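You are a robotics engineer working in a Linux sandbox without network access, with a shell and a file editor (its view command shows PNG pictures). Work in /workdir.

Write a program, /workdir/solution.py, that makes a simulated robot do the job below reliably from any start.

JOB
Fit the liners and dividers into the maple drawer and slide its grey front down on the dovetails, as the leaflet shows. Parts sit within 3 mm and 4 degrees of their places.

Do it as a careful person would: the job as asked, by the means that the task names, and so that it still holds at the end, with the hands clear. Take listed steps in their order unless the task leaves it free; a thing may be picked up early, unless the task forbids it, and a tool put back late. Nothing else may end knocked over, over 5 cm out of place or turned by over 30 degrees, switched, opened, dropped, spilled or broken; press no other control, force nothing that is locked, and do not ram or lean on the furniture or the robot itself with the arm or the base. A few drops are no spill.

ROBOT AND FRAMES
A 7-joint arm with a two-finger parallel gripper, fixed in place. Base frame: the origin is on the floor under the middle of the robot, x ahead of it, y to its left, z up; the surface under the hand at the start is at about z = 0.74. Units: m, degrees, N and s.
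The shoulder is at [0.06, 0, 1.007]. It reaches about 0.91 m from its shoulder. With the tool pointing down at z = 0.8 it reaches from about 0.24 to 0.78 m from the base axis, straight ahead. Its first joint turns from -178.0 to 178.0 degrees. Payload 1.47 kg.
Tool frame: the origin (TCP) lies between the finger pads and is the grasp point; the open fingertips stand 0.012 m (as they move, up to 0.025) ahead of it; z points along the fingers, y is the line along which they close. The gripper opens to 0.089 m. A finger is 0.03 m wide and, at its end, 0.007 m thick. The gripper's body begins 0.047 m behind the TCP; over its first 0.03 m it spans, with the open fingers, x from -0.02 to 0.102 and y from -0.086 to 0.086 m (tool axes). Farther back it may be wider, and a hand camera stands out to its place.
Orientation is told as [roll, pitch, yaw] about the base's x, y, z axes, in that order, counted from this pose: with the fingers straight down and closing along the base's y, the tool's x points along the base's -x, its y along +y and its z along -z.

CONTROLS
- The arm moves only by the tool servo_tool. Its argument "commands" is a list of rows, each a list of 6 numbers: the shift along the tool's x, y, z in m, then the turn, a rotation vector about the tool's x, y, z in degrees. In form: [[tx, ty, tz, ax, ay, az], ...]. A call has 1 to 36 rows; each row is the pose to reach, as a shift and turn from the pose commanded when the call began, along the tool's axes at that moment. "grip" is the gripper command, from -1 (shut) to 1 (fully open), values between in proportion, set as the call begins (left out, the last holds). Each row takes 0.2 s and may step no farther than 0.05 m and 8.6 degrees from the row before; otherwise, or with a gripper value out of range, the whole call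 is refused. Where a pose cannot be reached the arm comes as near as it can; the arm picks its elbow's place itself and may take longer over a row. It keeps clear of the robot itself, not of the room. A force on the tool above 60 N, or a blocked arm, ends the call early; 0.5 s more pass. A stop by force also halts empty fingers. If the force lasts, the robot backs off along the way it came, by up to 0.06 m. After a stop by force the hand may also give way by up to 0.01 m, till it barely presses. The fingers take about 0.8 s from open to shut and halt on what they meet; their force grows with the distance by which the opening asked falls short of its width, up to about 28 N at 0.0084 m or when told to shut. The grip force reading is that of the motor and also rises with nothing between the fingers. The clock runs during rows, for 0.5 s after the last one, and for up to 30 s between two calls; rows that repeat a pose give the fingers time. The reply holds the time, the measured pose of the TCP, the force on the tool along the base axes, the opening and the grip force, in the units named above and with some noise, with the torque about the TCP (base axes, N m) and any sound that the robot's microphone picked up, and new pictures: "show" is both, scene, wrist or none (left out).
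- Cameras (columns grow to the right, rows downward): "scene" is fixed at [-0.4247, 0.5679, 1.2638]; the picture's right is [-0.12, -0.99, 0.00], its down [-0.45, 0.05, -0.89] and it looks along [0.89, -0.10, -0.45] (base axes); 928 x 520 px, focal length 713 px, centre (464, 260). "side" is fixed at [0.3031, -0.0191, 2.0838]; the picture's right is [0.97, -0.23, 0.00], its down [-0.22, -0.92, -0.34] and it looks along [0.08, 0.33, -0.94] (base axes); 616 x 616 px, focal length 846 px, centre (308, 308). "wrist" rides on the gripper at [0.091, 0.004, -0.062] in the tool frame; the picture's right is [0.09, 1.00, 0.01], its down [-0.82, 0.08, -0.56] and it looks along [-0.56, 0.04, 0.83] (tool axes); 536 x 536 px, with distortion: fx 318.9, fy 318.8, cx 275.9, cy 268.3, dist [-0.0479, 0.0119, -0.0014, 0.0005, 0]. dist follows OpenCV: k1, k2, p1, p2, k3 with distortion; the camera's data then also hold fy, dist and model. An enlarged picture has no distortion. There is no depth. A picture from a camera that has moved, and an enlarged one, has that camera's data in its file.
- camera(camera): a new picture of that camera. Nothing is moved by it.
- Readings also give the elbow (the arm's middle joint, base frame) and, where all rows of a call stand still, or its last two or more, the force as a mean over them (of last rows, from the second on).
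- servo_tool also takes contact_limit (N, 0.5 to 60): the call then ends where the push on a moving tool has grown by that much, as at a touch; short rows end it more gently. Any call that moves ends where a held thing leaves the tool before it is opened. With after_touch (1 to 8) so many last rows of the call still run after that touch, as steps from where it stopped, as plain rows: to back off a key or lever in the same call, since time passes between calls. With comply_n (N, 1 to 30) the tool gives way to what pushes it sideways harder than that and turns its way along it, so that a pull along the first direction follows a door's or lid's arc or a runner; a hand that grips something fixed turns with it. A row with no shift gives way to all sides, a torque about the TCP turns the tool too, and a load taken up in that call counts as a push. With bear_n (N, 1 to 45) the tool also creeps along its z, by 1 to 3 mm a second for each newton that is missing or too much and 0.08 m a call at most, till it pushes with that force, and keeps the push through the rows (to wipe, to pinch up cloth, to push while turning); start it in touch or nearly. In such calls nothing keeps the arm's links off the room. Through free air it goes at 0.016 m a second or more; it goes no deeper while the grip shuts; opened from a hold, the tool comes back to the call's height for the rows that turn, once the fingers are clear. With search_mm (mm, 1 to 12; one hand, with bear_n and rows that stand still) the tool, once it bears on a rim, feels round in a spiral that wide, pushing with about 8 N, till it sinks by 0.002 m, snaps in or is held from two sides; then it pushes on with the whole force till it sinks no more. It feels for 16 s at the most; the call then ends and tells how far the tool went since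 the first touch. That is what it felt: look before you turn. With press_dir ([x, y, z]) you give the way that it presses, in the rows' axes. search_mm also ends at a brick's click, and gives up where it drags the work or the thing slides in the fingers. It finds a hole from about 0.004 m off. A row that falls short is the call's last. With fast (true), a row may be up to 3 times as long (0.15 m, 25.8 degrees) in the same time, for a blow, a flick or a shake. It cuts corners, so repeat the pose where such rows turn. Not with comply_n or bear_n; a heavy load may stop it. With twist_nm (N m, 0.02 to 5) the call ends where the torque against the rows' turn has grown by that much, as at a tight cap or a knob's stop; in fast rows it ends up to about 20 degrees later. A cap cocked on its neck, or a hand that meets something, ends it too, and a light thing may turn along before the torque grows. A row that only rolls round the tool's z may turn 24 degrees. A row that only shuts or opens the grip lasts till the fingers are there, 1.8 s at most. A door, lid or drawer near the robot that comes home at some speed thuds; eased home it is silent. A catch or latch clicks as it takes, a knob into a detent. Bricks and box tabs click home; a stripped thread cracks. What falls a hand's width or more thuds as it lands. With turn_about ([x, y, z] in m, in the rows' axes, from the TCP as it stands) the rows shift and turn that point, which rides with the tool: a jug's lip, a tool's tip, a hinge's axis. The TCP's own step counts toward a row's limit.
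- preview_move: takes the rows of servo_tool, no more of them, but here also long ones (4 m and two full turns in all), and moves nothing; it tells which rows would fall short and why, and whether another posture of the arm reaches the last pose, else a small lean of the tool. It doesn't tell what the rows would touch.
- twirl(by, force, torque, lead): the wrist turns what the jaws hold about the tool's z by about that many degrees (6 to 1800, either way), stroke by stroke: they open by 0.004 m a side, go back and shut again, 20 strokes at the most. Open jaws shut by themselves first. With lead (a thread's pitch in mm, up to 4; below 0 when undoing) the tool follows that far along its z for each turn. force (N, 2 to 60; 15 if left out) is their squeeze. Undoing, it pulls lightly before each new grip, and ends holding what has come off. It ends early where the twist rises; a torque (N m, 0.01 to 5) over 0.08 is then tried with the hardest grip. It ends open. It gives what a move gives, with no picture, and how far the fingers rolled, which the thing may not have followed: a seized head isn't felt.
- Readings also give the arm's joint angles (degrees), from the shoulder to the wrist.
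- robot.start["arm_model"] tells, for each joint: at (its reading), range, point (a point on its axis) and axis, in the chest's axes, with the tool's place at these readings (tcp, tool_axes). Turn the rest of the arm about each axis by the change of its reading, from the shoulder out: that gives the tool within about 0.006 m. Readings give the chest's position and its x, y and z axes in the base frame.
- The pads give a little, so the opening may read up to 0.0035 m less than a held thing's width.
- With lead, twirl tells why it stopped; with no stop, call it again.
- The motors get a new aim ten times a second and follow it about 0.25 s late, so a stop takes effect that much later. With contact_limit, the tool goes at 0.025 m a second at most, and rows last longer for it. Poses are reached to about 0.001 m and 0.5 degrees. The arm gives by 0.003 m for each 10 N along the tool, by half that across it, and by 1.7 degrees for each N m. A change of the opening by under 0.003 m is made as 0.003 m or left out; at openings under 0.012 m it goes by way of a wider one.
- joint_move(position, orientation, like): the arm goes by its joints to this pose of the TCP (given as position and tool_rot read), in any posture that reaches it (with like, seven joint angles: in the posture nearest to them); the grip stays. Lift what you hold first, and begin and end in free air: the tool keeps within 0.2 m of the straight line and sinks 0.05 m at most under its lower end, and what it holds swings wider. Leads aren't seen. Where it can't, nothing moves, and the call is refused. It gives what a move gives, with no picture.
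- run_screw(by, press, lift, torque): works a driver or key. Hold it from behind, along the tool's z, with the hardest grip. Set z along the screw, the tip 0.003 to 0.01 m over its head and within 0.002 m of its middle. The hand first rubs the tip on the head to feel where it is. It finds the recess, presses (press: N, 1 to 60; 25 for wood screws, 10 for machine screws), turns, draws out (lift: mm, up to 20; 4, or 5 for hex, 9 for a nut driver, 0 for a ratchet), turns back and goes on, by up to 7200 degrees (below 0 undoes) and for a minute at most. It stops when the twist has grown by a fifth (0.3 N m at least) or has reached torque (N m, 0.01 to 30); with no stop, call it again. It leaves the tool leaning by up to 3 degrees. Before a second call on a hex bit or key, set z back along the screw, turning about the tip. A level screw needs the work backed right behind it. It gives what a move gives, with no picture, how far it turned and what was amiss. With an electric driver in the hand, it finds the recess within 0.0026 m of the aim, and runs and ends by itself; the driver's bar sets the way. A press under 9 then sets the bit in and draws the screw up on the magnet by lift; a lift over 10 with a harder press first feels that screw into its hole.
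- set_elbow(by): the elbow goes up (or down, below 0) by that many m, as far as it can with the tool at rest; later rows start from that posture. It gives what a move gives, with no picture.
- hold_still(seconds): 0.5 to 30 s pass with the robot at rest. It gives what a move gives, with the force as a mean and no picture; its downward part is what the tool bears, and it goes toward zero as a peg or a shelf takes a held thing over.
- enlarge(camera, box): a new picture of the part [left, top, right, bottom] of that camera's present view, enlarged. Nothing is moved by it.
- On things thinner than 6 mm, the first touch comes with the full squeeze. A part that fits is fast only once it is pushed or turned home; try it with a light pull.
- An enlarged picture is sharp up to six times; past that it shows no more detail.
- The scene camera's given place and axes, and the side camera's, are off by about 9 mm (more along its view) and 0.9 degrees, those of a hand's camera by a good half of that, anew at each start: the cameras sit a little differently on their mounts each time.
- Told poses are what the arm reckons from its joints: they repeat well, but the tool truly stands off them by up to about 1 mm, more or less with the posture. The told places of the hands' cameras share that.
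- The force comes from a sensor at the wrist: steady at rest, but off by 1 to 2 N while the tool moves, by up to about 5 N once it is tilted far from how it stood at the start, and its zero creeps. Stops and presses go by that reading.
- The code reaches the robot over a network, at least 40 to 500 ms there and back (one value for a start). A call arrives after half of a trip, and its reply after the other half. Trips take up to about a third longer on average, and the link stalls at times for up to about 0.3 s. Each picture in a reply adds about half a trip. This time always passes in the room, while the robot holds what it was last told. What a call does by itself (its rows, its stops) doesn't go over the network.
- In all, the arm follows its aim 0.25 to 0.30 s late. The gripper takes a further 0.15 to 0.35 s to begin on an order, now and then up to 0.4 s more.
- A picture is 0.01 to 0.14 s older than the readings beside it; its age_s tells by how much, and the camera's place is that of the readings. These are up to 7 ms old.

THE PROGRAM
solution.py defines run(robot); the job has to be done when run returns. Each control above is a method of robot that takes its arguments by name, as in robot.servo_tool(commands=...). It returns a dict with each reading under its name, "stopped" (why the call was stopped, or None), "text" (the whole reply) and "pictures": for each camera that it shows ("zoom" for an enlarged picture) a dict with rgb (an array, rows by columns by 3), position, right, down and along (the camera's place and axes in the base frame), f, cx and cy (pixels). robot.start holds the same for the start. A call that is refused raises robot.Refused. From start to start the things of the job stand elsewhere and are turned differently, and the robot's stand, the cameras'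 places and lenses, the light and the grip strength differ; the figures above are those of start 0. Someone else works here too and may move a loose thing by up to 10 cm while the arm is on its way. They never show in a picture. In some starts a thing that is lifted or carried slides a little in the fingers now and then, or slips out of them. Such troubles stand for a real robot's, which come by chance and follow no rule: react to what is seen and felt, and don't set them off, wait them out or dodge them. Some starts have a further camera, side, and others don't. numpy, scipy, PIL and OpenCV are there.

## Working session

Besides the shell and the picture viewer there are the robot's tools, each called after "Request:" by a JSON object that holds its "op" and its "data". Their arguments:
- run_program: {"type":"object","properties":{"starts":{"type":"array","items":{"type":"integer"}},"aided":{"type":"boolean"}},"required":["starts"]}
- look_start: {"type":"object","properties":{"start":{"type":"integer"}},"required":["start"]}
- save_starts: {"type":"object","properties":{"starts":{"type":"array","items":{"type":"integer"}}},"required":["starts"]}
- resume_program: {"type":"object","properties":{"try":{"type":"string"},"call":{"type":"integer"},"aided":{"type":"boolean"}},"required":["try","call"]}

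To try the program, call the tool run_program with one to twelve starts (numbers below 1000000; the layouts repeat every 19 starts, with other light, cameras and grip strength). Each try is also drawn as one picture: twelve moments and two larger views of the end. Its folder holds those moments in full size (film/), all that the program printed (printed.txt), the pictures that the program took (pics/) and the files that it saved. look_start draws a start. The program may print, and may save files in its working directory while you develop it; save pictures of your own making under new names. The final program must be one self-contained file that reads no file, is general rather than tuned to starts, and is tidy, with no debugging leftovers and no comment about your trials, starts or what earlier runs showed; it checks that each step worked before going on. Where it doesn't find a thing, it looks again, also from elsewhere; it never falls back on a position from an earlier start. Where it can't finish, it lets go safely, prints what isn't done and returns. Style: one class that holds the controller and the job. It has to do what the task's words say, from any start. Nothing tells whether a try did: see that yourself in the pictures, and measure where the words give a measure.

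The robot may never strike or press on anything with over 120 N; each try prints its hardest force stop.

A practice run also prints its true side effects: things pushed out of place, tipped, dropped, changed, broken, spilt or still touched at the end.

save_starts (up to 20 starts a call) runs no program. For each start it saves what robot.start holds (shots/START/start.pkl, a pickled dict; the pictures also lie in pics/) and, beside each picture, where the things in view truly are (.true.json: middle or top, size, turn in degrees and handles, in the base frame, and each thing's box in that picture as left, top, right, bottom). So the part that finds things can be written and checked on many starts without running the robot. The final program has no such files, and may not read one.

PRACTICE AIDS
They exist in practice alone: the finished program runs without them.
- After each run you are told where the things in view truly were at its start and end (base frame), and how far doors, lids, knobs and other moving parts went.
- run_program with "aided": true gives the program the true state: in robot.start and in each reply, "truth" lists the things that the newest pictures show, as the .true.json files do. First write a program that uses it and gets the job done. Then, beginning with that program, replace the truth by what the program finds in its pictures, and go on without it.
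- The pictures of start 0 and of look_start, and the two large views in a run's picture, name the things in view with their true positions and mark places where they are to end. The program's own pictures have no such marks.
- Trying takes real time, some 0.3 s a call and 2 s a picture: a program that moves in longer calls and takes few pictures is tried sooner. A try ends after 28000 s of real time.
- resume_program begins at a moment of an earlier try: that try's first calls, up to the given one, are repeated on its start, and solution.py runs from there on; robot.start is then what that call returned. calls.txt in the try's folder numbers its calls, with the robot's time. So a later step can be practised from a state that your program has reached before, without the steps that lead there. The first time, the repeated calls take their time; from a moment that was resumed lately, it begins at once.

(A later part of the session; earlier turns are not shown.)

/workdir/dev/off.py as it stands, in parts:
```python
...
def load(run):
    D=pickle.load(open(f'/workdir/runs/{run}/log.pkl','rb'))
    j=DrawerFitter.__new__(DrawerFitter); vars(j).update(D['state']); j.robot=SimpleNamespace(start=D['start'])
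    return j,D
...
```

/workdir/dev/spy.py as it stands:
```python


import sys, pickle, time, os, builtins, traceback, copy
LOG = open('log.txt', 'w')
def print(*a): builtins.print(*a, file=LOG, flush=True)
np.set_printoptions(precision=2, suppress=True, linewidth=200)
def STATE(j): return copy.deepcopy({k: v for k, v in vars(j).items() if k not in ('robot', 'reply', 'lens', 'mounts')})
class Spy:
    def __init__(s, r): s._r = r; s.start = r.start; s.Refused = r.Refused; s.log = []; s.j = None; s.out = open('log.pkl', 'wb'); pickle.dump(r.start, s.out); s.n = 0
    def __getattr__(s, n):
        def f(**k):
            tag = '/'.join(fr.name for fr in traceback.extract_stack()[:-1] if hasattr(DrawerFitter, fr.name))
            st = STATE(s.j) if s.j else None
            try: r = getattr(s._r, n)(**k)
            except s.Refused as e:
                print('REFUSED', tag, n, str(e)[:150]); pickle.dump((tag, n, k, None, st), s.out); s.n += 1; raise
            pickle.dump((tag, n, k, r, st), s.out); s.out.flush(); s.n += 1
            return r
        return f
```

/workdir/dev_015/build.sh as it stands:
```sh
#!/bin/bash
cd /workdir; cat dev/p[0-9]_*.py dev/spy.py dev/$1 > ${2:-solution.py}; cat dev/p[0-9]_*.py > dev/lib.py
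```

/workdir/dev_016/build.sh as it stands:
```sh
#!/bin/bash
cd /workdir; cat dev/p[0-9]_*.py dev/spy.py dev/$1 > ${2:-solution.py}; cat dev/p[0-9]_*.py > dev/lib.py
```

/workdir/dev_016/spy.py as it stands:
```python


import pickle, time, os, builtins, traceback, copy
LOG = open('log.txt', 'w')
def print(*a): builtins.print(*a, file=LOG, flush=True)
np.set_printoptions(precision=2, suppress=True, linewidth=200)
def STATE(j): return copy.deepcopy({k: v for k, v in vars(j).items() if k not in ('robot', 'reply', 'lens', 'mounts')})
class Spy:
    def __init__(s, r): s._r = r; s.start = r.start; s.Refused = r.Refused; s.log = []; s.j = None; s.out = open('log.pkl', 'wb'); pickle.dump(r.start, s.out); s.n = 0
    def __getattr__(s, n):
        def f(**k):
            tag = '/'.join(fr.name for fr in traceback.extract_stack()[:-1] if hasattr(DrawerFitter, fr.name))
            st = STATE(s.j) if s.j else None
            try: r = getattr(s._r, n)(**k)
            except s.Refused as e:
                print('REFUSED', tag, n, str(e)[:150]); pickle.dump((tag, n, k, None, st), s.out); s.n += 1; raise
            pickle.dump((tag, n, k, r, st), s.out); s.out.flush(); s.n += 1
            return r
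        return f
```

Request:
{"op": "run_program", "data": {"starts": [0,7,1,2,5,6,8,9,10,11,12,14], "aided": true}}

```text
start 0: the program crashed; ended at 2 s after 1 calls; force stops 0; side effects: none; picture: runs/018_start0/film.png
truly, at the start (base frame, m): open drawer shell middle [0.403, 0.441, 0.772], turned -40.0 degrees; grey drawer front middle [0.19, 0.721, 0.798], turned -139.0 degrees; side liner middle [0.595, 0.251, 0.771], turned -139.0 degrees; end liner middle [0.255, 0.645, 0.771], turned 41.0 degrees; side liner middle [0.307, 0.585, 0.771], turned -139.0 degrees; end liner middle [0.577, 0.29, 0.771], turned -139.0 degrees; long divider middle [0.543, 0.311, 0.771], turned 41.0 degrees; long divider middle [0.229, 0.675, 0.771], turned -139.0 degrees; long divider middle [0.621, 0.221, 0.771], turned -139.0 degrees; cross divider middle [0.281, 0.615, 0.771], turned -139.0 degrees; short divider middle [0.558, 0.101, 0.771], turned 41.0 degrees; short divider middle [0.616, 0.152, 0.771], turned 38.0 degrees; short divider middle [0.685, 0.211, 0.771], turned 41.0 degrees; short divider middle [0.749, 0.266, 0.771], turned 41.0 degrees; drawer leaflet middle [0.631, 0.621, 0.873], turned -45.0 degrees; black lead plug middle [0.724, 0.08, 0.746], turned -66.0 degrees
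truly, at the end (base frame, m): open drawer shell middle [0.403, 0.441, 0.772], turned -40.0 degrees; grey drawer front middle [0.19, 0.721, 0.798], turned -139.0 degrees; side liner middle [0.595, 0.251, 0.771], turned -139.0 degrees; end liner middle [0.255, 0.645, 0.771], turned 41.0 degrees; side liner middle [0.307, 0.585, 0.771], turned -139.0 degrees; end liner middle [0.577, 0.29, 0.771], turned -139.0 degrees; long divider middle [0.543, 0.311, 0.771], turned 41.0 degrees; long divider middle [0.229, 0.675, 0.771], turned -139.0 degrees; long divider middle [0.621, 0.221, 0.771], turned -139.0 degrees; cross divider middle [0.281, 0.615, 0.771], turned -139.0 degrees; short divider middle [0.558, 0.101, 0.771], turned 41.0 degrees; short divider middle [0.616, 0.152, 0.771], turned 38.0 degrees; short divider middle [0.685, 0.211, 0.771], turned 41.0 degrees; short divider middle [0.749, 0.266, 0.771], turned 41.0 degrees
Traceback (most recent call last):
  File "solution.py", line 1676, in run
    j.run()
    ~~~~~^^
  File "solution.py", line 1624, in run
    self.survey()
    ~~~~~~~~~~~^^
  File "solution.py", line 779, in survey
    self.move(shift(z=max(0, 1120 - self.aim[2, 3])) @ self.aim, grip=-0.9)
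    ~~~~~~~~~^^^^^^^^^^^^^^^^^^^^^^^^^^^^^^^^^^^^^^^^^^^^^^^^^^^^^^^^^^^^^^
  File "solution.py", line 344, in move
    return all(self.rows(path[k:k + 30], **options) for k in range(1, len(path), 30))
  File "solution.py", line 344, in <genexpr>
    return all(self.rows(path[k:k + 30], **options) for k in range(1, len(path), 30))
               ~~~~~~~~~^^^^^^^^^^^^^^^^^^^^^^^^^^^
  File "solution.py", line 318, in rows
    self.read(self.robot.servo_tool(commands=commands, **options))
              ~~~~~~~~~~~~~~~~~~~~~^^^^^^^^^^^^^^^^^^^^^^^^^^^^^^
  File "solution.py", line 1648, in f
    pickle.dump((tag, n, k, r, st), s.out); s.out.flush(); s.n += 1
    ~~~~~~~~~~~^^^^^^^^^^^^^^^^^^^^^^^^^^^
AttributeError: Can't get local object 'run.<locals>.dropper'

start 7: the program crashed; ended at 1 s after 1 calls; force stops 0; side effects: none; picture: runs/018_start7/film.png
truly, at the start (base frame, m): open drawer shell middle [0.484, 0.008, 0.779], turned -111.0 degrees; grey drawer front middle [0.538, 0.369, 0.805], turned 171.0 degrees; side liner middle [0.51, 0.198, 0.778], turned -9.0 degrees; end liner middle [0.523, 0.274, 0.778], turned -9.0 degrees; side liner middle [0.516, 0.236, 0.778], turned -9.0 degrees; end liner middle [0.529, 0.311, 0.778], turned -9.0 degrees; long divider middle [0.451, -0.165, 0.778], turned -9.0 degrees; long divider middle [0.445, -0.202, 0.778], turned -9.0 degrees; long divider middle [0.439, -0.24, 0.778], turned -9.0 degrees; cross divider middle [0.433, -0.278, 0.778], turned -9.0 degrees; short divider middle [0.305, -0.305, 0.778], turned -9.0 degrees; short divider middle [0.385, -0.318, 0.778], turned -9.0 degrees; short divider middle [0.465, -0.331, 0.778], turned -9.0 degrees; short divider middle [0.539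, -0.344, 0.778], turned -10.0 degrees; black lead middle [0.315, -0.459, 0.751]; black lead plug middle [0.43, -0.438, 0.755], turned -94.0 degrees
truly, at the end (base frame, m): open drawer shell middle [0.484, 0.008, 0.779], turned -111.0 degrees; grey drawer front middle [0.538, 0.369, 0.805], turned 171.0 degrees; side liner middle [0.51, 0.198, 0.778], turned -9.0 degrees; end liner middle [0.523, 0.274, 0.778], turned -9.0 degrees; side liner middle [0.516, 0.236, 0.778], turned -9.0 degrees; end liner middle [0.529, 0.311, 0.778], turned -9.0 degrees; long divider middle [0.451, -0.165, 0.778], turned -9.0 degrees; long divider middle [0.445, -0.202, 0.778], turned -9.0 degrees; long divider middle [0.439, -0.24, 0.778], turned -9.0 degrees; cross divider middle [0.433, -0.278, 0.778], turned -9.0 degrees; short divider middle [0.305, -0.305, 0.778], turned -9.0 degrees; short divider middle [0.385, -0.318, 0.778], turned -9.0 degrees; short divider middle [0.465, -0.331, 0.778], turned -9.0 degrees; short divider middle [0.539, -0.344, 0.778], turned -10.0 degrees; black lead middle [0.315, -0.459, 0.751]; black lead plug middle [0.43, -0.438, 0.755], turned -94.0 degrees
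Traceback (most recent call last):
  File "solution.py", line 1676, in run
    j.run()
    ~~~~~^^
  File "solution.py", line 1624, in run
    self.survey()
    ~~~~~~~~~~~^^
  File "solution.py", line 779, in survey
    self.move(shift(z=max(0, 1120 - self.aim[2, 3])) @ self.aim, grip=-0.9)
    ~~~~~~~~~^^^^^^^^^^^^^^^^^^^^^^^^^^^^^^^^^^^^^^^^^^^^^^^^^^^^^^^^^^^^^^
  File "solution.py", line 344, in move
    return all(self.rows(path[k:k + 30], **options) for k in range(1, len(path), 30))
  File "solution.py", line 344, in <genexpr>
    return all(self.rows(path[k:k + 30], **options) for k in range(1, len(path), 30))
               ~~~~~~~~~^^^^^^^^^^^^^^^^^^^^^^^^^^^
  File "solution.py", line 318, in rows
    self.read(self.robot.servo_tool(commands=commands, **options))
              ~~~~~~~~~~~~~~~~~~~~~^^^^^^^^^^^^^^^^^^^^^^^^^^^^^^
  File "solution.py", line 1648, in f
    pickle.dump((tag, n, k, r, st), s.out); s.out.flush(); s.n += 1
    ~~~~~~~~~~~^^^^^^^^^^^^^^^^^^^^^^^^^^^
AttributeError: Can't get local object 'run.<locals>.dropper'

start 1: the program crashed; ended at 1 s after 1 calls; force stops 0; side effects: none; picture: runs/018_start1/film.png
truly, at the start (base frame, m): open drawer shell middle [0.387, 0.347, 0.764], turned -61.0 degrees; grey drawer front middle [0.184, 0.631, 0.789], turned -143.0 degrees; side liner middle [0.286, 0.497, 0.763], turned 37.0 degrees; end liner middle [0.241, 0.556, 0.763], turned 37.0 degrees; side liner middle [0.263, 0.527, 0.763], turned 37.0 degrees; end liner middle [0.219, 0.586, 0.763], turned 37.0 degrees; long divider middle [0.578, 0.112, 0.763], turned 37.0 degrees; long divider middle [0.533, 0.171, 0.763], turned 37.0 degrees; long divider middle [0.556, 0.141, 0.763], turned 37.0 degrees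; cross divider middle [0.511, 0.2, 0.763], turned 37.0 degrees; short divider middle [0.512, 0.004, 0.763], turned 37.0 degrees; short divider middle [0.575, 0.051, 0.763], turned 37.0 degrees; short divider middle [0.638, 0.099, 0.763], turned 37.0 degrees; short divider middle [0.7, 0.146, 0.763], turned 37.0 degrees; drawer leaflet middle [0.6, 0.517, 0.867], turned -59.0 degrees
truly, at the end (base frame, m): open drawer shell middle [0.387, 0.347, 0.764], turned -61.0 degrees; grey drawer front middle [0.184, 0.631, 0.789], turned -143.0 degrees; side liner middle [0.286, 0.497, 0.763], turned 37.0 degrees; end liner middle [0.241, 0.556, 0.763], turned 37.0 degrees; side liner middle [0.263, 0.527, 0.763], turned 37.0 degrees; end liner middle [0.219, 0.586, 0.763], turned 37.0 degrees; long divider middle [0.578, 0.112, 0.763], turned 37.0 degrees; long divider middle [0.533, 0.171, 0.763], turned 37.0 degrees; long divider middle [0.556, 0.141, 0.763], turned 37.0 degrees; cross divider middle [0.511, 0.2, 0.763], turned 37.0 degrees; short divider middle [0.512, 0.004, 0.763], turned 37.0 degrees; short divider middle [0.575, 0.051, 0.763], turned 37.0 degrees; short divider middle [0.638, 0.099, 0.763], turned 37.0 degrees; short divider middle [0.7, 0.146, 0.763], turned 37.0 degrees
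Traceback (most recent call last):
  File "solution.py", line 1676, in run
    j.run()
    ~~~~~^^
  File "solution.py", line 1624, in run
    self.survey()
    ~~~~~~~~~~~^^
  File "solution.py", line 779, in survey
    self.move(shift(z=max(0, 1120 - self.aim[2, 3])) @ self.aim, grip=-0.9)
    ~~~~~~~~~^^^^^^^^^^^^^^^^^^^^^^^^^^^^^^^^^^^^^^^^^^^^^^^^^^^^^^^^^^^^^^
  File "solution.py", line 344, in move
    return all(self.rows(path[k:k + 30], **options) for k in range(1, len(path), 30))
  File "solution.py", line 344, in <genexpr>
    return all(self.rows(path[k:k + 30], **options) for k in range(1, len(path), 30))
               ~~~~~~~~~^^^^^^^^^^^^^^^^^^^^^^^^^^^
  File "solution.py", line 318, in rows
    self.read(self.robot.servo_tool(commands=commands, **options))
              ~~~~~~~~~~~~~~~~~~~~~^^^^^^^^^^^^^^^^^^^^^^^^^^^^^^
  File "solution.py", line 1648, in f
    pickle.dump((tag, n, k, r, st), s.out); s.out.flush(); s.n += 1
    ~~~~~~~~~~~^^^^^^^^^^^^^^^^^^^^^^^^^^^
AttributeError: Can't get local object 'run.<locals>.dropper'

start 2: the program crashed; ended at 2 s after 1 calls; force stops 0; side effects: none; picture: runs/018_start2/film.png
truly, at the start (base frame, m): open drawer shell middle [0.36, 0.17, 0.763], turned 17.0 degrees; grey drawer front middle [0.326, 0.522, 0.788], turned -168.0 degrees; side liner middle [0.361, 0.354, 0.762], turned 12.0 degrees; end liner middle [0.345, 0.428, 0.762], turned 12.0 degrees; side liner middle [0.338, 0.465, 0.762], turned 12.0 degrees; end liner middle [0.353, 0.391, 0.762], turned 12.0 degrees; long divider middle [0.436, -0.008, 0.762], turned 12.0 degrees; long divider middle [0.444, -0.045, 0.762], turned 12.0 degrees; long divider middle [0.452, -0.082, 0.762], turned 12.0 degrees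; cross divider middle [0.459, -0.118, 0.762], turned 12.0 degrees; short divider middle [0.352, -0.189, 0.762], turned 12.0 degrees; short divider middle [0.43, -0.173, 0.762], turned 12.0 degrees; short divider middle [0.508, -0.156, 0.762], turned 12.0 degrees; short divider middle [0.587, -0.14, 0.762], turned 12.0 degrees; black lead plug middle [0.556, -0.262, 0.739], turned -83.0 degrees; black lead middle [0.418, -0.306, 0.735]
truly, at the end (base frame, m): open drawer shell middle [0.36, 0.17, 0.763], turned 17.0 degrees; grey drawer front middle [0.326, 0.522, 0.788], turned -168.0 degrees; side liner middle [0.361, 0.354, 0.762], turned 12.0 degrees; end liner middle [0.345, 0.428, 0.762], turned 12.0 degrees; side liner middle [0.338, 0.465, 0.762], turned 12.0 degrees; end liner middle [0.353, 0.391, 0.762], turned 12.0 degrees; long divider middle [0.436, -0.008, 0.762], turned 12.0 degrees; long divider middle [0.444, -0.045, 0.762], turned 12.0 degrees; long divider middle [0.452, -0.082, 0.762], turned 12.0 degrees; cross divider middle [0.459, -0.118, 0.762], turned 12.0 degrees; short divider middle [0.352, -0.189, 0.762], turned 12.0 degrees; short divider middle [0.43, -0.173, 0.762], turned 12.0 degrees; short divider middle [0.508, -0.156, 0.762], turned 12.0 degrees; short divider middle [0.587, -0.14, 0.762], turned 12.0 degrees; black lead plug middle [0.556, -0.262, 0.739], turned -83.0 degrees; black lead middle [0.418, -0.306, 0.735]
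Traceback (most recent call last):
  File "solution.py", line 1676, in run
    j.run()
    ~~~~~^^
  File "solution.py", line 1624, in run
    self.survey()
    ~~~~~~~~~~~^^
  File "solution.py", line 779, in survey
    self.move(shift(z=max(0, 1120 - self.aim[2, 3])) @ self.aim, grip=-0.9)
    ~~~~~~~~~^^^^^^^^^^^^^^^^^^^^^^^^^^^^^^^^^^^^^^^^^^^^^^^^^^^^^^^^^^^^^^
  File "solution.py", line 344, in move
    return all(self.rows(path[k:k + 30], **options) for k in range(1, len(path), 30))
  File "solution.py", line 344, in <genexpr>
    return all(self.rows(path[k:k + 30], **options) for k in range(1, len(path), 30))
               ~~~~~~~~~^^^^^^^^^^^^^^^^^^^^^^^^^^^
  File "solution.py", line 318, in rows
    self.read(self.robot.servo_tool(commands=commands, **options))
              ~~~~~~~~~~~~~~~~~~~~~^^^^^^^^^^^^^^^^^^^^^^^^^^^^^^
  File "solution.py", line 1648, in f
    pickle.dump((tag, n, k, r, st), s.out); s.out.flush(); s.n += 1
    ~~~~~~~~~~~^^^^^^^^^^^^^^^^^^^^^^^^^^^
AttributeError: Can't get local object 'run.<locals>.dropper'

start 5: the program crashed; ended at 1 s after 1 calls; force stops 0; side effects: none; picture: runs/018_start5/film.png
truly, at the start (base frame, m): open drawer shell middle [0.416, 0.03, 0.773], turned -84.0 degrees; grey drawer front middle [0.413, 0.393, 0.797], turned -172.0 degrees; side liner middle [0.436, 0.225, 0.772], turned 8.0 degrees; end liner middle [0.426, 0.299, 0.772], turned 8.0 degrees; side liner middle [0.431, 0.262, 0.772], turned 8.0 degrees; end liner middle [0.421, 0.336, 0.772], turned 8.0 degrees; long divider middle [0.485, -0.143, 0.772], turned 8.0 degrees; long divider middle [0.49, -0.18, 0.772], turned 8.0 degrees; long divider middle [0.495, -0.217, 0.772], turned 8.0 degrees; cross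 divider middle [0.5, -0.254, 0.772], turned 8.0 degrees; short divider middle [0.389, -0.316, 0.772], turned 8.0 degrees; short divider middle [0.468, -0.305, 0.772], turned 8.0 degrees; short divider middle [0.546, -0.295, 0.772], turned 8.0 degrees; short divider middle [0.618, -0.285, 0.772], turned 7.0 degrees; drawer leaflet middle [0.704, 0.107, 0.875], turned -79.0 degrees
truly, at the end (base frame, m): open drawer shell middle [0.416, 0.03, 0.773], turned -84.0 degrees; grey drawer front middle [0.413, 0.393, 0.797], turned -172.0 degrees; side liner middle [0.436, 0.225, 0.772], turned 8.0 degrees; end liner middle [0.426, 0.299, 0.772], turned 8.0 degrees; side liner middle [0.431, 0.262, 0.772], turned 8.0 degrees; end liner middle [0.421, 0.336, 0.772], turned 8.0 degrees; long divider middle [0.485, -0.143, 0.772], turned 8.0 degrees; long divider middle [0.49, -0.18, 0.772], turned 8.0 degrees; long divider middle [0.495, -0.217, 0.772], turned 8.0 degrees; cross divider middle [0.5, -0.254, 0.772], turned 8.0 degrees; short divider middle [0.389, -0.316, 0.772], turned 8.0 degrees; short divider middle [0.468, -0.305, 0.772], turned 8.0 degrees; short divider middle [0.546, -0.295, 0.772], turned 8.0 degrees; short divider middle [0.618, -0.285, 0.772], turned 7.0 degrees
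Traceback (most recent call last):
  File "solution.py", line 1676, in run
    j.run()
    ~~~~~^^
  File "solution.py", line 1624, in run
    self.survey()
    ~~~~~~~~~~~^^
  File "solution.py", line 779, in survey
    self.move(shift(z=max(0, 1120 - self.aim[2, 3])) @ self.aim, grip=-0.9)
    ~~~~~~~~~^^^^^^^^^^^^^^^^^^^^^^^^^^^^^^^^^^^^^^^^^^^^^^^^^^^^^^^^^^^^^^
  File "solution.py", line 344, in move
    return all(self.rows(path[k:k + 30], **options) for k in range(1, len(path), 30))
  File "solution.py", line 344, in <genexpr>
    return all(self.rows(path[k:k + 30], **options) for k in range(1, len(path), 30))
               ~~~~~~~~~^^^^^^^^^^^^^^^^^^^^^^^^^^^
  File "solution.py", line 318, in rows
    self.read(self.robot.servo_tool(commands=commands, **options))
              ~~~~~~~~~~~~~~~~~~~~~^^^^^^^^^^^^^^^^^^^^^^^^^^^^^^
  File "solution.py", line 1648, in f
    pickle.dump((tag, n, k, r, st), s.out); s.out.flush(); s.n += 1
    ~~~~~~~~~~~^^^^^^^^^^^^^^^^^^^^^^^^^^^
AttributeError: Can't get local object 'run.<locals>.dropper'

start 6: the program crashed; ended at 1 s after 1 calls; force stops 0; side effects: none; picture: runs/018_start6/film.png
truly, at the start (base frame, m): open drawer shell middle [0.412, -0.026, 0.771], turned 174.0 degrees; grey drawer front middle [0.504, 0.334, 0.796], turned 169.0 degrees; side liner middle [0.469, 0.161, 0.77], turned -11.0 degrees; end liner middle [0.492, 0.275, 0.77], turned -11.0 degrees; side liner middle [0.484, 0.237, 0.77], turned 169.0 degrees; end liner middle [0.374, -0.311, 0.77], turned -11.0 degrees; long divider middle [0.397, -0.197, 0.77], turned -11.0 degrees; long divider middle [0.389, -0.235, 0.77], turned -11.0 degrees; long divider middle [0.382, -0.273, 0.77], turned -11.0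 degrees; cross divider middle [0.477, 0.199, 0.77], turned 169.0 degrees; short divider middle [0.244, -0.334, 0.77], turned -11.0 degrees; short divider middle [0.324, -0.35, 0.77], turned -11.0 degrees; short divider middle [0.405, -0.367, 0.77], turned -11.0 degrees; short divider middle [0.497, -0.385, 0.77], turned -13.0 degrees; black lead plug middle [0.325, -0.417, 0.745], turned -79.0 degrees; black lead plug middle [0.337, -0.507, 0.745], turned -99.0 degrees
truly, at the end (base frame, m): open drawer shell middle [0.412, -0.026, 0.771], turned 174.0 degrees; grey drawer front middle [0.504, 0.334, 0.796], turned 169.0 degrees; side liner middle [0.469, 0.161, 0.77], turned -11.0 degrees; end liner middle [0.492, 0.275, 0.77], turned -11.0 degrees; side liner middle [0.484, 0.237, 0.77], turned 169.0 degrees; end liner middle [0.374, -0.311, 0.77], turned -11.0 degrees; long divider middle [0.397, -0.197, 0.77], turned -11.0 degrees; long divider middle [0.389, -0.235, 0.77], turned -11.0 degrees; long divider middle [0.382, -0.273, 0.77], turned -11.0 degrees; cross divider middle [0.477, 0.199, 0.77], turned 169.0 degrees; short divider middle [0.244, -0.334, 0.77], turned -11.0 degrees; short divider middle [0.324, -0.35, 0.77], turned -11.0 degrees; short divider middle [0.405, -0.367, 0.77], turned -11.0 degrees; short divider middle [0.497, -0.385, 0.77], turned -13.0 degrees; black lead plug middle [0.325, -0.417, 0.745], turned -79.0 degrees
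Traceback (most recent call last):
  File "solution.py", line 1676, in run
    j.run()
    ~~~~~^^
  File "solution.py", line 1624, in run
    self.survey()
    ~~~~~~~~~~~^^
  File "solution.py", line 779, in survey
    self.move(shift(z=max(0, 1120 - self.aim[2, 3])) @ self.aim, grip=-0.9)
    ~~~~~~~~~^^^^^^^^^^^^^^^^^^^^^^^^^^^^^^^^^^^^^^^^^^^^^^^^^^^^^^^^^^^^^^
  File "solution.py", line 344, in move
    return all(self.rows(path[k:k + 30], **options) for k in range(1, len(path), 30))
  File "solution.py", line 344, in <genexpr>
    return all(self.rows(path[k:k + 30], **options) for k in range(1, len(path), 30))
               ~~~~~~~~~^^^^^^^^^^^^^^^^^^^^^^^^^^^
  File "solution.py", line 318, in rows
    self.read(self.robot.servo_tool(commands=commands, **options))
              ~~~~~~~~~~~~~~~~~~~~~^^^^^^^^^^^^^^^^^^^^^^^^^^^^^^
  File "solution.py", line 1648, in f
    pickle.dump((tag, n, k, r, st), s.out); s.out.flush(); s.n += 1
    ~~~~~~~~~~~^^^^^^^^^^^^^^^^^^^^^^^^^^^
AttributeError: Can't get local object 'run.<locals>.dropper'

start 8: the program crashed; ended at 1 s after 1 calls; force stops 0; side effects: none; picture: runs/018_start8/film.png
truly, at the start (base frame, m): open drawer shell middle [0.339, 0.402, 0.778], turned 50.0 degrees; grey drawer front middle [0.181, 0.737, 0.798], turned 38.0 degrees; side liner middle [0.235, 0.539, 0.778], turned 38.0 degrees; end liner middle [0.188, 0.599, 0.778], turned 38.0 degrees; side liner middle [0.165, 0.629, 0.778], turned 38.0 degrees; end liner middle [0.212, 0.569, 0.778], turned 38.0 degrees; long divider middle [0.461, 0.248, 0.778], turned 38.0 degrees; long divider middle [0.485, 0.218, 0.778], turned 38.0 degrees; long divider middle [0.508, 0.188, 0.778], turned 38.0 degrees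; cross divider middle [0.531, 0.158, 0.778], turned 38.0 degrees; short divider middle [0.465, 0.047, 0.778], turned 38.0 degrees; short divider middle [0.529, 0.096, 0.778], turned 38.0 degrees; short divider middle [0.599, 0.151, 0.778], turned 38.0 degrees; short divider middle [0.656, 0.195, 0.778], turned 38.0 degrees; drawer leaflet middle [0.541, 0.592, 0.881], turned -54.0 degrees
truly, at the end (base frame, m): open drawer shell middle [0.339, 0.402, 0.778], turned 50.0 degrees; grey drawer front middle [0.181, 0.737, 0.798], turned 38.0 degrees; side liner middle [0.235, 0.539, 0.778], turned 38.0 degrees; end liner middle [0.188, 0.599, 0.778], turned 38.0 degrees; side liner middle [0.165, 0.629, 0.778], turned 38.0 degrees; end liner middle [0.212, 0.569, 0.778], turned 38.0 degrees; long divider middle [0.461, 0.248, 0.778], turned 38.0 degrees; long divider middle [0.485, 0.218, 0.778], turned 38.0 degrees; long divider middle [0.508, 0.188, 0.778], turned 38.0 degrees; cross divider middle [0.531, 0.158, 0.778], turned 38.0 degrees; short divider middle [0.465, 0.047, 0.778], turned 38.0 degrees; short divider middle [0.529, 0.096, 0.778], turned 38.0 degrees; short divider middle [0.599, 0.151, 0.778], turned 38.0 degrees; short divider middle [0.656, 0.195, 0.778], turned 38.0 degrees; drawer leaflet middle [0.541, 0.592, 0.881], turned -54.0 degrees
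Traceback (most recent call last):
  File "solution.py", line 1676, in run
    j.run()
    ~~~~~^^
  File "solution.py", line 1624, in run
    self.survey()
    ~~~~~~~~~~~^^
  File "solution.py", line 779, in survey
    self.move(shift(z=max(0, 1120 - self.aim[2, 3])) @ self.aim, grip=-0.9)
    ~~~~~~~~~^^^^^^^^^^^^^^^^^^^^^^^^^^^^^^^^^^^^^^^^^^^^^^^^^^^^^^^^^^^^^^
  File "solution.py", line 344, in move
    return all(self.rows(path[k:k + 30], **options) for k in range(1, len(path), 30))
  File "solution.py", line 344, in <genexpr>
    return all(self.rows(path[k:k + 30], **options) for k in range(1, len(path), 30))
               ~~~~~~~~~^^^^^^^^^^^^^^^^^^^^^^^^^^^
  File "solution.py", line 318, in rows
    self.read(self.robot.servo_tool(commands=commands, **options))
              ~~~~~~~~~~~~~~~~~~~~~^^^^^^^^^^^^^^^^^^^^^^^^^^^^^^
  File "solution.py", line 1648, in f
    pickle.dump((tag, n, k, r, st), s.out); s.out.flush(); s.n += 1
    ~~~~~~~~~~~^^^^^^^^^^^^^^^^^^^^^^^^^^^
AttributeError: Can't get local object 'run.<locals>.dropper'

start 9: the program crashed; ended at 2 s after 1 calls; force stops 0; side effects: none; picture: runs/018_start9/film.png
truly, at the start (base frame, m): open drawer shell middle [0.453, 0.035, 0.767], turned 87.0 degrees; grey drawer front middle [0.474, 0.384, 0.793], turned -180.0 degrees; side liner middle [0.474, 0.324, 0.766], turned 0.0 degrees; end liner middle [0.475, -0.157, 0.766], turned 0.0 degrees; side liner middle [0.474, 0.245, 0.766], turned 0.0 degrees; end liner middle [0.476, -0.276, 0.766], turned -180.0 degrees; long divider middle [0.474, 0.205, 0.766], turned 0.0 degrees; long divider middle [0.476, -0.197, 0.766], turned 0.0 degrees; long divider middle [0.474, 0.284, 0.766], turned 0.0 degrees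; cross divider middle [0.476, -0.236, 0.766], turned -180.0 degrees; short divider middle [0.351, -0.325, 0.766], turned 0.0 degrees; short divider middle [0.435, -0.325, 0.766], turned 0.0 degrees; short divider middle [0.518, -0.325, 0.766], turned 0.0 degrees; short divider middle [0.602, -0.325, 0.766], turned 0.0 degrees; black lead plug middle [0.456, -0.44, 0.741], turned -61.0 degrees; black lead middle [0.389, -0.533, 0.738]
truly, at the end (base frame, m): open drawer shell middle [0.453, 0.035, 0.767], turned 87.0 degrees; grey drawer front middle [0.474, 0.384, 0.793], turned -180.0 degrees; side liner middle [0.474, 0.324, 0.766], turned 0.0 degrees; end liner middle [0.475, -0.157, 0.766], turned 0.0 degrees; side liner middle [0.474, 0.245, 0.766], turned 0.0 degrees; end liner middle [0.476, -0.276, 0.766], turned -180.0 degrees; long divider middle [0.474, 0.205, 0.766], turned 0.0 degrees; long divider middle [0.476, -0.197, 0.766], turned 0.0 degrees; long divider middle [0.474, 0.284, 0.766], turned 0.0 degrees; cross divider middle [0.476, -0.236, 0.766], turned -180.0 degrees; short divider middle [0.351, -0.325, 0.766], turned 0.0 degrees; short divider middle [0.435, -0.325, 0.766], turned 0.0 degrees; short divider middle [0.518, -0.325, 0.766], turned 0.0 degrees; short divider middle [0.602, -0.325, 0.766], turned 0.0 degrees; black lead plug middle [0.456, -0.44, 0.741], turned -61.0 degrees; black lead middle [0.389, -0.533, 0.738]
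Traceback (most recent call last):
  File "solution.py", line 1676, in run
    j.run()
    ~~~~~^^
  File "solution.py", line 1624, in run
    self.survey()
    ~~~~~~~~~~~^^
  File "solution.py", line 779, in survey
    self.move(shift(z=max(0, 1120 - self.aim[2, 3])) @ self.aim, grip=-0.9)
    ~~~~~~~~~^^^^^^^^^^^^^^^^^^^^^^^^^^^^^^^^^^^^^^^^^^^^^^^^^^^^^^^^^^^^^^
  File "solution.py", line 344, in move
    return all(self.rows(path[k:k + 30], **options) for k in range(1, len(path), 30))
  File "solution.py", line 344, in <genexpr>
    return all(self.rows(path[k:k + 30], **options) for k in range(1, len(path), 30))
               ~~~~~~~~~^^^^^^^^^^^^^^^^^^^^^^^^^^^
  File "solution.py", line 318, in rows
    self.read(self.robot.servo_tool(commands=commands, **options))
              ~~~~~~~~~~~~~~~~~~~~~^^^^^^^^^^^^^^^^^^^^^^^^^^^^^^
  File "solution.py", line 1648, in f
    pickle.dump((tag, n, k, r, st), s.out); s.out.flush(); s.n += 1
    ~~~~~~~~~~~^^^^^^^^^^^^^^^^^^^^^^^^^^^
AttributeError: Can't get local object 'run.<locals>.dropper'

start 10: the program crashed; ended at 1 s after 1 calls; force stops 0; side effects: none; picture: runs/018_start10/film.png
truly, at the start (base frame, m): open drawer shell middle [0.447, 0.253, 0.778], turned 98.0 degrees; grey drawer front middle [0.436, 0.597, 0.803], turned -167.0 degrees; side liner middle [0.476, 0.426, 0.777], turned 13.0 degrees; end liner middle [0.468, 0.464, 0.777], turned 13.0 degrees; side liner middle [0.56, 0.07, 0.777], turned -167.0 degrees; end liner middle [0.587, -0.043, 0.777], turned -167.0 degrees; long divider middle [0.459, 0.502, 0.777], turned -167.0 degrees; long divider middle [0.45, 0.539, 0.777], turned -167.0 degrees; long divider middle [0.578, -0.005, 0.777], turned 13.0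 degrees; cross divider middle [0.569, 0.033, 0.777], turned 13.0 degrees; short divider middle [0.479, -0.118, 0.777], turned 13.0 degrees; short divider middle [0.555, -0.099, 0.777], turned 12.0 degrees; short divider middle [0.639, -0.08, 0.777], turned 13.0 degrees; short divider middle [0.719, -0.061, 0.777], turned 13.0 degrees
truly, at the end (base frame, m): open drawer shell middle [0.447, 0.253, 0.778], turned 98.0 degrees; grey drawer front middle [0.436, 0.597, 0.803], turned -167.0 degrees; side liner middle [0.476, 0.426, 0.777], turned 13.0 degrees; end liner middle [0.468, 0.464, 0.777], turned 13.0 degrees; side liner middle [0.56, 0.07, 0.777], turned -167.0 degrees; end liner middle [0.587, -0.043, 0.777], turned -167.0 degrees; long divider middle [0.459, 0.502, 0.777], turned -167.0 degrees; long divider middle [0.45, 0.539, 0.777], turned -167.0 degrees; long divider middle [0.578, -0.005, 0.777], turned 13.0 degrees; cross divider middle [0.569, 0.033, 0.777], turned 13.0 degrees; short divider middle [0.479, -0.118, 0.777], turned 13.0 degrees; short divider middle [0.555, -0.099, 0.777], turned 12.0 degrees; short divider middle [0.639, -0.08, 0.777], turned 13.0 degrees; short divider middle [0.719, -0.061, 0.777], turned 13.0 degrees
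Traceback (most recent call last):
  File "solution.py", line 1676, in run
    j.run()
    ~~~~~^^
  File "solution.py", line 1624, in run
    self.survey()
    ~~~~~~~~~~~^^
  File "solution.py", line 779, in survey
    self.move(shift(z=max(0, 1120 - self.aim[2, 3])) @ self.aim, grip=-0.9)
    ~~~~~~~~~^^^^^^^^^^^^^^^^^^^^^^^^^^^^^^^^^^^^^^^^^^^^^^^^^^^^^^^^^^^^^^
  File "solution.py", line 344, in move
    return all(self.rows(path[k:k + 30], **options) for k in range(1, len(path), 30))
  File "solution.py", line 344, in <genexpr>
    return all(self.rows(path[k:k + 30], **options) for k in range(1, len(path), 30))
               ~~~~~~~~~^^^^^^^^^^^^^^^^^^^^^^^^^^^
  File "solution.py", line 318, in rows
    self.read(self.robot.servo_tool(commands=commands, **options))
              ~~~~~~~~~~~~~~~~~~~~~^^^^^^^^^^^^^^^^^^^^^^^^^^^^^^
  File "solution.py", line 1648, in f
    pickle.dump((tag, n, k, r, st), s.out); s.out.flush(); s.n += 1
    ~~~~~~~~~~~^^^^^^^^^^^^^^^^^^^^^^^^^^^
AttributeError: Can't get local object 'run.<locals>.dropper'

start 11: the program crashed; ended at 1 s after 1 calls; force stops 0; side effects: none; picture: runs/018_start11/film.png
truly, at the start (base frame, m): open drawer shell middle [0.348, 0.308, 0.76], turned -46.0 degrees; grey drawer front middle [0.179, 0.591, 0.784], turned -143.0 degrees; side liner middle [0.281, 0.458, 0.759], turned 37.0 degrees; end liner middle [0.259, 0.487, 0.759], turned -143.0 degrees; side liner middle [0.531, 0.132, 0.759], turned -143.0 degrees; end liner middle [0.508, 0.162, 0.759], turned -143.0 degrees; long divider middle [0.236, 0.517, 0.759], turned 37.0 degrees; long divider middle [0.575, 0.074, 0.759], turned 37.0 degrees; long divider middle [0.553, 0.103, 0.759], turned 37.0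 degrees; cross divider middle [0.214, 0.546, 0.759], turned -143.0 degrees; short divider middle [0.515, -0.03, 0.759], turned 37.0 degrees; short divider middle [0.573, 0.013, 0.759], turned 37.0 degrees; short divider middle [0.635, 0.061, 0.759], turned 37.0 degrees; short divider middle [0.698, 0.109, 0.759], turned 37.0 degrees; drawer leaflet middle [0.583, 0.457, 0.863], turned -52.0 degrees
truly, at the end (base frame, m): open drawer shell middle [0.348, 0.308, 0.76], turned -46.0 degrees; grey drawer front middle [0.179, 0.591, 0.784], turned -143.0 degrees; side liner middle [0.281, 0.458, 0.759], turned 37.0 degrees; end liner middle [0.259, 0.487, 0.759], turned -143.0 degrees; side liner middle [0.531, 0.132, 0.759], turned -143.0 degrees; end liner middle [0.508, 0.162, 0.759], turned -143.0 degrees; long divider middle [0.236, 0.517, 0.759], turned 37.0 degrees; long divider middle [0.575, 0.074, 0.759], turned 37.0 degrees; long divider middle [0.553, 0.103, 0.759], turned 37.0 degrees; cross divider middle [0.214, 0.546, 0.759], turned -143.0 degrees; short divider middle [0.515, -0.03, 0.759], turned 37.0 degrees; short divider middle [0.573, 0.013, 0.759], turned 37.0 degrees; short divider middle [0.635, 0.061, 0.759], turned 37.0 degrees; short divider middle [0.698, 0.109, 0.759], turned 37.0 degrees; drawer leaflet middle [0.583, 0.457, 0.863], turned -52.0 degrees
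Traceback (most recent call last):
  File "solution.py", line 1676, in run
    j.run()
    ~~~~~^^
  File "solution.py", line 1624, in run
    self.survey()
    ~~~~~~~~~~~^^
  File "solution.py", line 779, in survey
    self.move(shift(z=max(0, 1120 - self.aim[2, 3])) @ self.aim, grip=-0.9)
    ~~~~~~~~~^^^^^^^^^^^^^^^^^^^^^^^^^^^^^^^^^^^^^^^^^^^^^^^^^^^^^^^^^^^^^^
  File "solution.py", line 344, in move
    return all(self.rows(path[k:k + 30], **options) for k in range(1, len(path), 30))
  File "solution.py", line 344, in <genexpr>
    return all(self.rows(path[k:k + 30], **options) for k in range(1, len(path), 30))
               ~~~~~~~~~^^^^^^^^^^^^^^^^^^^^^^^^^^^
  File "solution.py", line 318, in rows
    self.read(self.robot.servo_tool(commands=commands, **options))
              ~~~~~~~~~~~~~~~~~~~~~^^^^^^^^^^^^^^^^^^^^^^^^^^^^^^
  File "solution.py", line 1648, in f
    pickle.dump((tag, n, k, r, st), s.out); s.out.flush(); s.n += 1
    ~~~~~~~~~~~^^^^^^^^^^^^^^^^^^^^^^^^^^^
AttributeError: Can't get local object 'run.<locals>.dropper'

start 12: the program crashed; ended at 1 s after 1 calls; force stops 0; side effects: none; picture: runs/018_start12/film.png
truly, at the start (base frame, m): open drawer shell middle [0.399, 0.118, 0.766], turned -77.0 degrees; grey drawer front middle [0.33, 0.482, 0.793], turned -166.0 degrees; side liner middle [0.374, 0.307, 0.765], turned 14.0 degrees; end liner middle [0.364, 0.346, 0.765], turned -166.0 degrees; side liner middle [0.355, 0.384, 0.765], turned -166.0 degrees; end liner middle [0.345, 0.423, 0.765], turned 14.0 degrees; long divider middle [0.463, -0.043, 0.765], turned 14.0 degrees; long divider middle [0.473, -0.081, 0.765], turned 14.0 degrees; long divider middle [0.482, -0.12, 0.765], turned 14.0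 degrees; cross divider middle [0.492, -0.158, 0.765], turned 14.0 degrees; short divider middle [0.382, -0.238, 0.765], turned 14.0 degrees; short divider middle [0.464, -0.217, 0.765], turned 14.0 degrees; short divider middle [0.546, -0.196, 0.765], turned 14.0 degrees; short divider middle [0.628, -0.175, 0.765], turned 14.0 degrees; drawer leaflet middle [0.69, 0.129, 0.867], turned -81.0 degrees
truly, at the end (base frame, m): open drawer shell middle [0.399, 0.118, 0.766], turned -77.0 degrees; grey drawer front middle [0.33, 0.482, 0.793], turned -166.0 degrees; side liner middle [0.374, 0.307, 0.765], turned 14.0 degrees; end liner middle [0.364, 0.346, 0.765], turned -166.0 degrees; side liner middle [0.355, 0.384, 0.765], turned -166.0 degrees; end liner middle [0.345, 0.423, 0.765], turned 14.0 degrees; long divider middle [0.463, -0.043, 0.765], turned 14.0 degrees; long divider middle [0.473, -0.081, 0.765], turned 14.0 degrees; long divider middle [0.482, -0.12, 0.765], turned 14.0 degrees; cross divider middle [0.492, -0.158, 0.765], turned 14.0 degrees; short divider middle [0.382, -0.238, 0.765], turned 14.0 degrees; short divider middle [0.464, -0.217, 0.765], turned 14.0 degrees; short divider middle [0.546, -0.196, 0.765], turned 14.0 degrees; short divider middle [0.628, -0.175, 0.765], turned 14.0 degrees; drawer leaflet middle [0.69, 0.129, 0.867], turned -81.0 degrees
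Traceback (most recent call last):
  File "solution.py", line 1676, in run
    j.run()
    ~~~~~^^
  File "solution.py", line 1624, in run
    self.survey()
    ~~~~~~~~~~~^^
  File "solution.py", line 779, in survey
    self.move(shift(z=max(0, 1120 - self.aim[2, 3])) @ self.aim, grip=-0.9)
    ~~~~~~~~~^^^^^^^^^^^^^^^^^^^^^^^^^^^^^^^^^^^^^^^^^^^^^^^^^^^^^^^^^^^^^^
  File "solution.py", line 344, in move
    return all(self.rows(path[k:k + 30], **options) for k in range(1, len(path), 30))
  File "solution.py", line 344, in <genexpr>
    return all(self.rows(path[k:k + 30], **options) for k in range(1, len(path), 30))
               ~~~~~~~~~^^^^^^^^^^^^^^^^^^^^^^^^^^^
  File "solution.py", line 318, in rows
    self.read(self.robot.servo_tool(commands=commands, **options))
              ~~~~~~~~~~~~~~~~~~~~~^^^^^^^^^^^^^^^^^^^^^^^^^^^^^^
  File "solution.py", line 1648, in f
    pickle.dump((tag, n, k, r, st), s.out); s.out.flush(); s.n += 1
    ~~~~~~~~~~~^^^^^^^^^^^^^^^^^^^^^^^^^^^
AttributeError: Can't get local object 'run.<locals>.dropper'

start 14: the program crashed; ended at 2 s after 1 calls; force stops 0; side effects: none; picture: runs/018_start14/film.png
truly, at the start (base frame, m): open drawer shell middle [0.488, 0.245, 0.765], turned -76.0 degrees; grey drawer front middle [0.423, 0.606, 0.789], turned -168.0 degrees; side liner middle [0.562, -0.032, 0.764], turned 12.0 degrees; end liner middle [0.459, 0.44, 0.764], turned 12.0 degrees; side liner middle [0.436, 0.55, 0.764], turned 12.0 degrees; end liner middle [0.554, 0.004, 0.764], turned 12.0 degrees; long divider middle [0.444, 0.513, 0.764], turned 12.0 degrees; long divider middle [0.546, 0.041, 0.764], turned 12.0 degrees; long divider middle [0.538, 0.077, 0.764], turned 12.0 degrees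; cross divider middle [0.451, 0.477, 0.764], turned 12.0 degrees; short divider middle [0.456, -0.103, 0.764], turned 12.0 degrees; short divider middle [0.534, -0.086, 0.764], turned 12.0 degrees; short divider middle [0.611, -0.069, 0.764], turned 12.0 degrees; short divider middle [0.689, -0.052, 0.764], turned 12.0 degrees; drawer leaflet middle [0.752, 0.333, 0.867], turned -81.0 degrees
truly, at the end (base frame, m): open drawer shell middle [0.488, 0.245, 0.765], turned -76.0 degrees; grey drawer front middle [0.423, 0.606, 0.789], turned -168.0 degrees; side liner middle [0.562, -0.032, 0.764], turned 12.0 degrees; end liner middle [0.459, 0.44, 0.764], turned 12.0 degrees; side liner middle [0.436, 0.55, 0.764], turned 12.0 degrees; end liner middle [0.554, 0.004, 0.764], turned 12.0 degrees; long divider middle [0.444, 0.513, 0.764], turned 12.0 degrees; long divider middle [0.546, 0.041, 0.764], turned 12.0 degrees; long divider middle [0.538, 0.077, 0.764], turned 12.0 degrees; cross divider middle [0.451, 0.477, 0.764], turned 12.0 degrees; short divider middle [0.456, -0.103, 0.764], turned 12.0 degrees; short divider middle [0.534, -0.086, 0.764], turned 12.0 degrees; short divider middle [0.611, -0.069, 0.764], turned 12.0 degrees; short divider middle [0.689, -0.052, 0.764], turned 12.0 degrees
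Traceback (most recent call last):
  File "solution.py", line 1676, in run
    j.run()
    ~~~~~^^
  File "solution.py", line 1624, in run
    self.survey()
    ~~~~~~~~~~~^^
  File "solution.py", line 779, in survey
    self.move(shift(z=max(0, 1120 - self.aim[2, 3])) @ self.aim, grip=-0.9)
    ~~~~~~~~~^^^^^^^^^^^^^^^^^^^^^^^^^^^^^^^^^^^^^^^^^^^^^^^^^^^^^^^^^^^^^^
  File "solution.py", line 344, in move
    return all(self.rows(path[k:k + 30], **options) for k in range(1, len(path), 30))
  File "solution.py", line 344, in <genexpr>
    return all(self.rows(path[k:k + 30], **options) for k in range(1, len(path), 30))
               ~~~~~~~~~^^^^^^^^^^^^^^^^^^^^^^^^^^^
  File "solution.py", line 318, in rows
    self.read(self.robot.servo_tool(commands=commands, **options))
              ~~~~~~~~~~~~~~~~~~~~~^^^^^^^^^^^^^^^^^^^^^^^^^^^^^^
  File "solution.py", line 1648, in f
    pickle.dump((tag, n, k, r, st), s.out); s.out.flush(); s.n += 1
    ~~~~~~~~~~~^^^^^^^^^^^^^^^^^^^^^^^^^^^
AttributeError: Can't get local object 'run.<locals>.dropper'
```

```bash
cd /workdir/dev && sed -i "s/('robot', 'reply', 'lens', 'mounts')/('robot', 'reply', 'lens', 'mounts', 'insert')/" spy.py && ./build.sh tail_drop.py && cat > smoke.py <<'E'
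import sys,pickle,runpy,os
class Replay:
    class Refused(Exception): pass
    def __init__(s,run): s.f=open(f'/workdir/runs/{run}/log.pkl','rb'); s.start=pickle.load(s.f); s.k=0
    def __getattr__(s,n):
        def f(**k):
            t,c,kk,r,st=pickle.load(s.f); s.k+=1
            if c!=n or s.k>int(sys.argv[2]): print('replay ends',s.k,c,n,t); os._exit(0)
            if r is None: raise s.Refused()
            return r
        return f
os.makedirs('/tmp/smoke',exist_ok=True); os.chdir('/tmp/smoke')
runpy.run_path('/workdir/solution.py')['run'](Replay(sys.argv[1])); print('returned')
E
python3 -u smoke.py 017_start36 90; tail -n 3 /tmp/smoke/log.txt; rm -rf /workdir/runs/018_*
```

```text
replay ends 91 servo_tool servo_tool run/run/assemble/install/insert/lower/feel/rows
     z -0.3 0 [ 0.58  0.22 -0.32] [ 0.04 -0.02 -0.01]
     z 5.2 4 [ 0.44  0.22 -0.72] [0.03 0.03 0.01]
     z 5.1 3 [ 0.63  0.22 -0.59] [0.02 0.02 0.  ]
```

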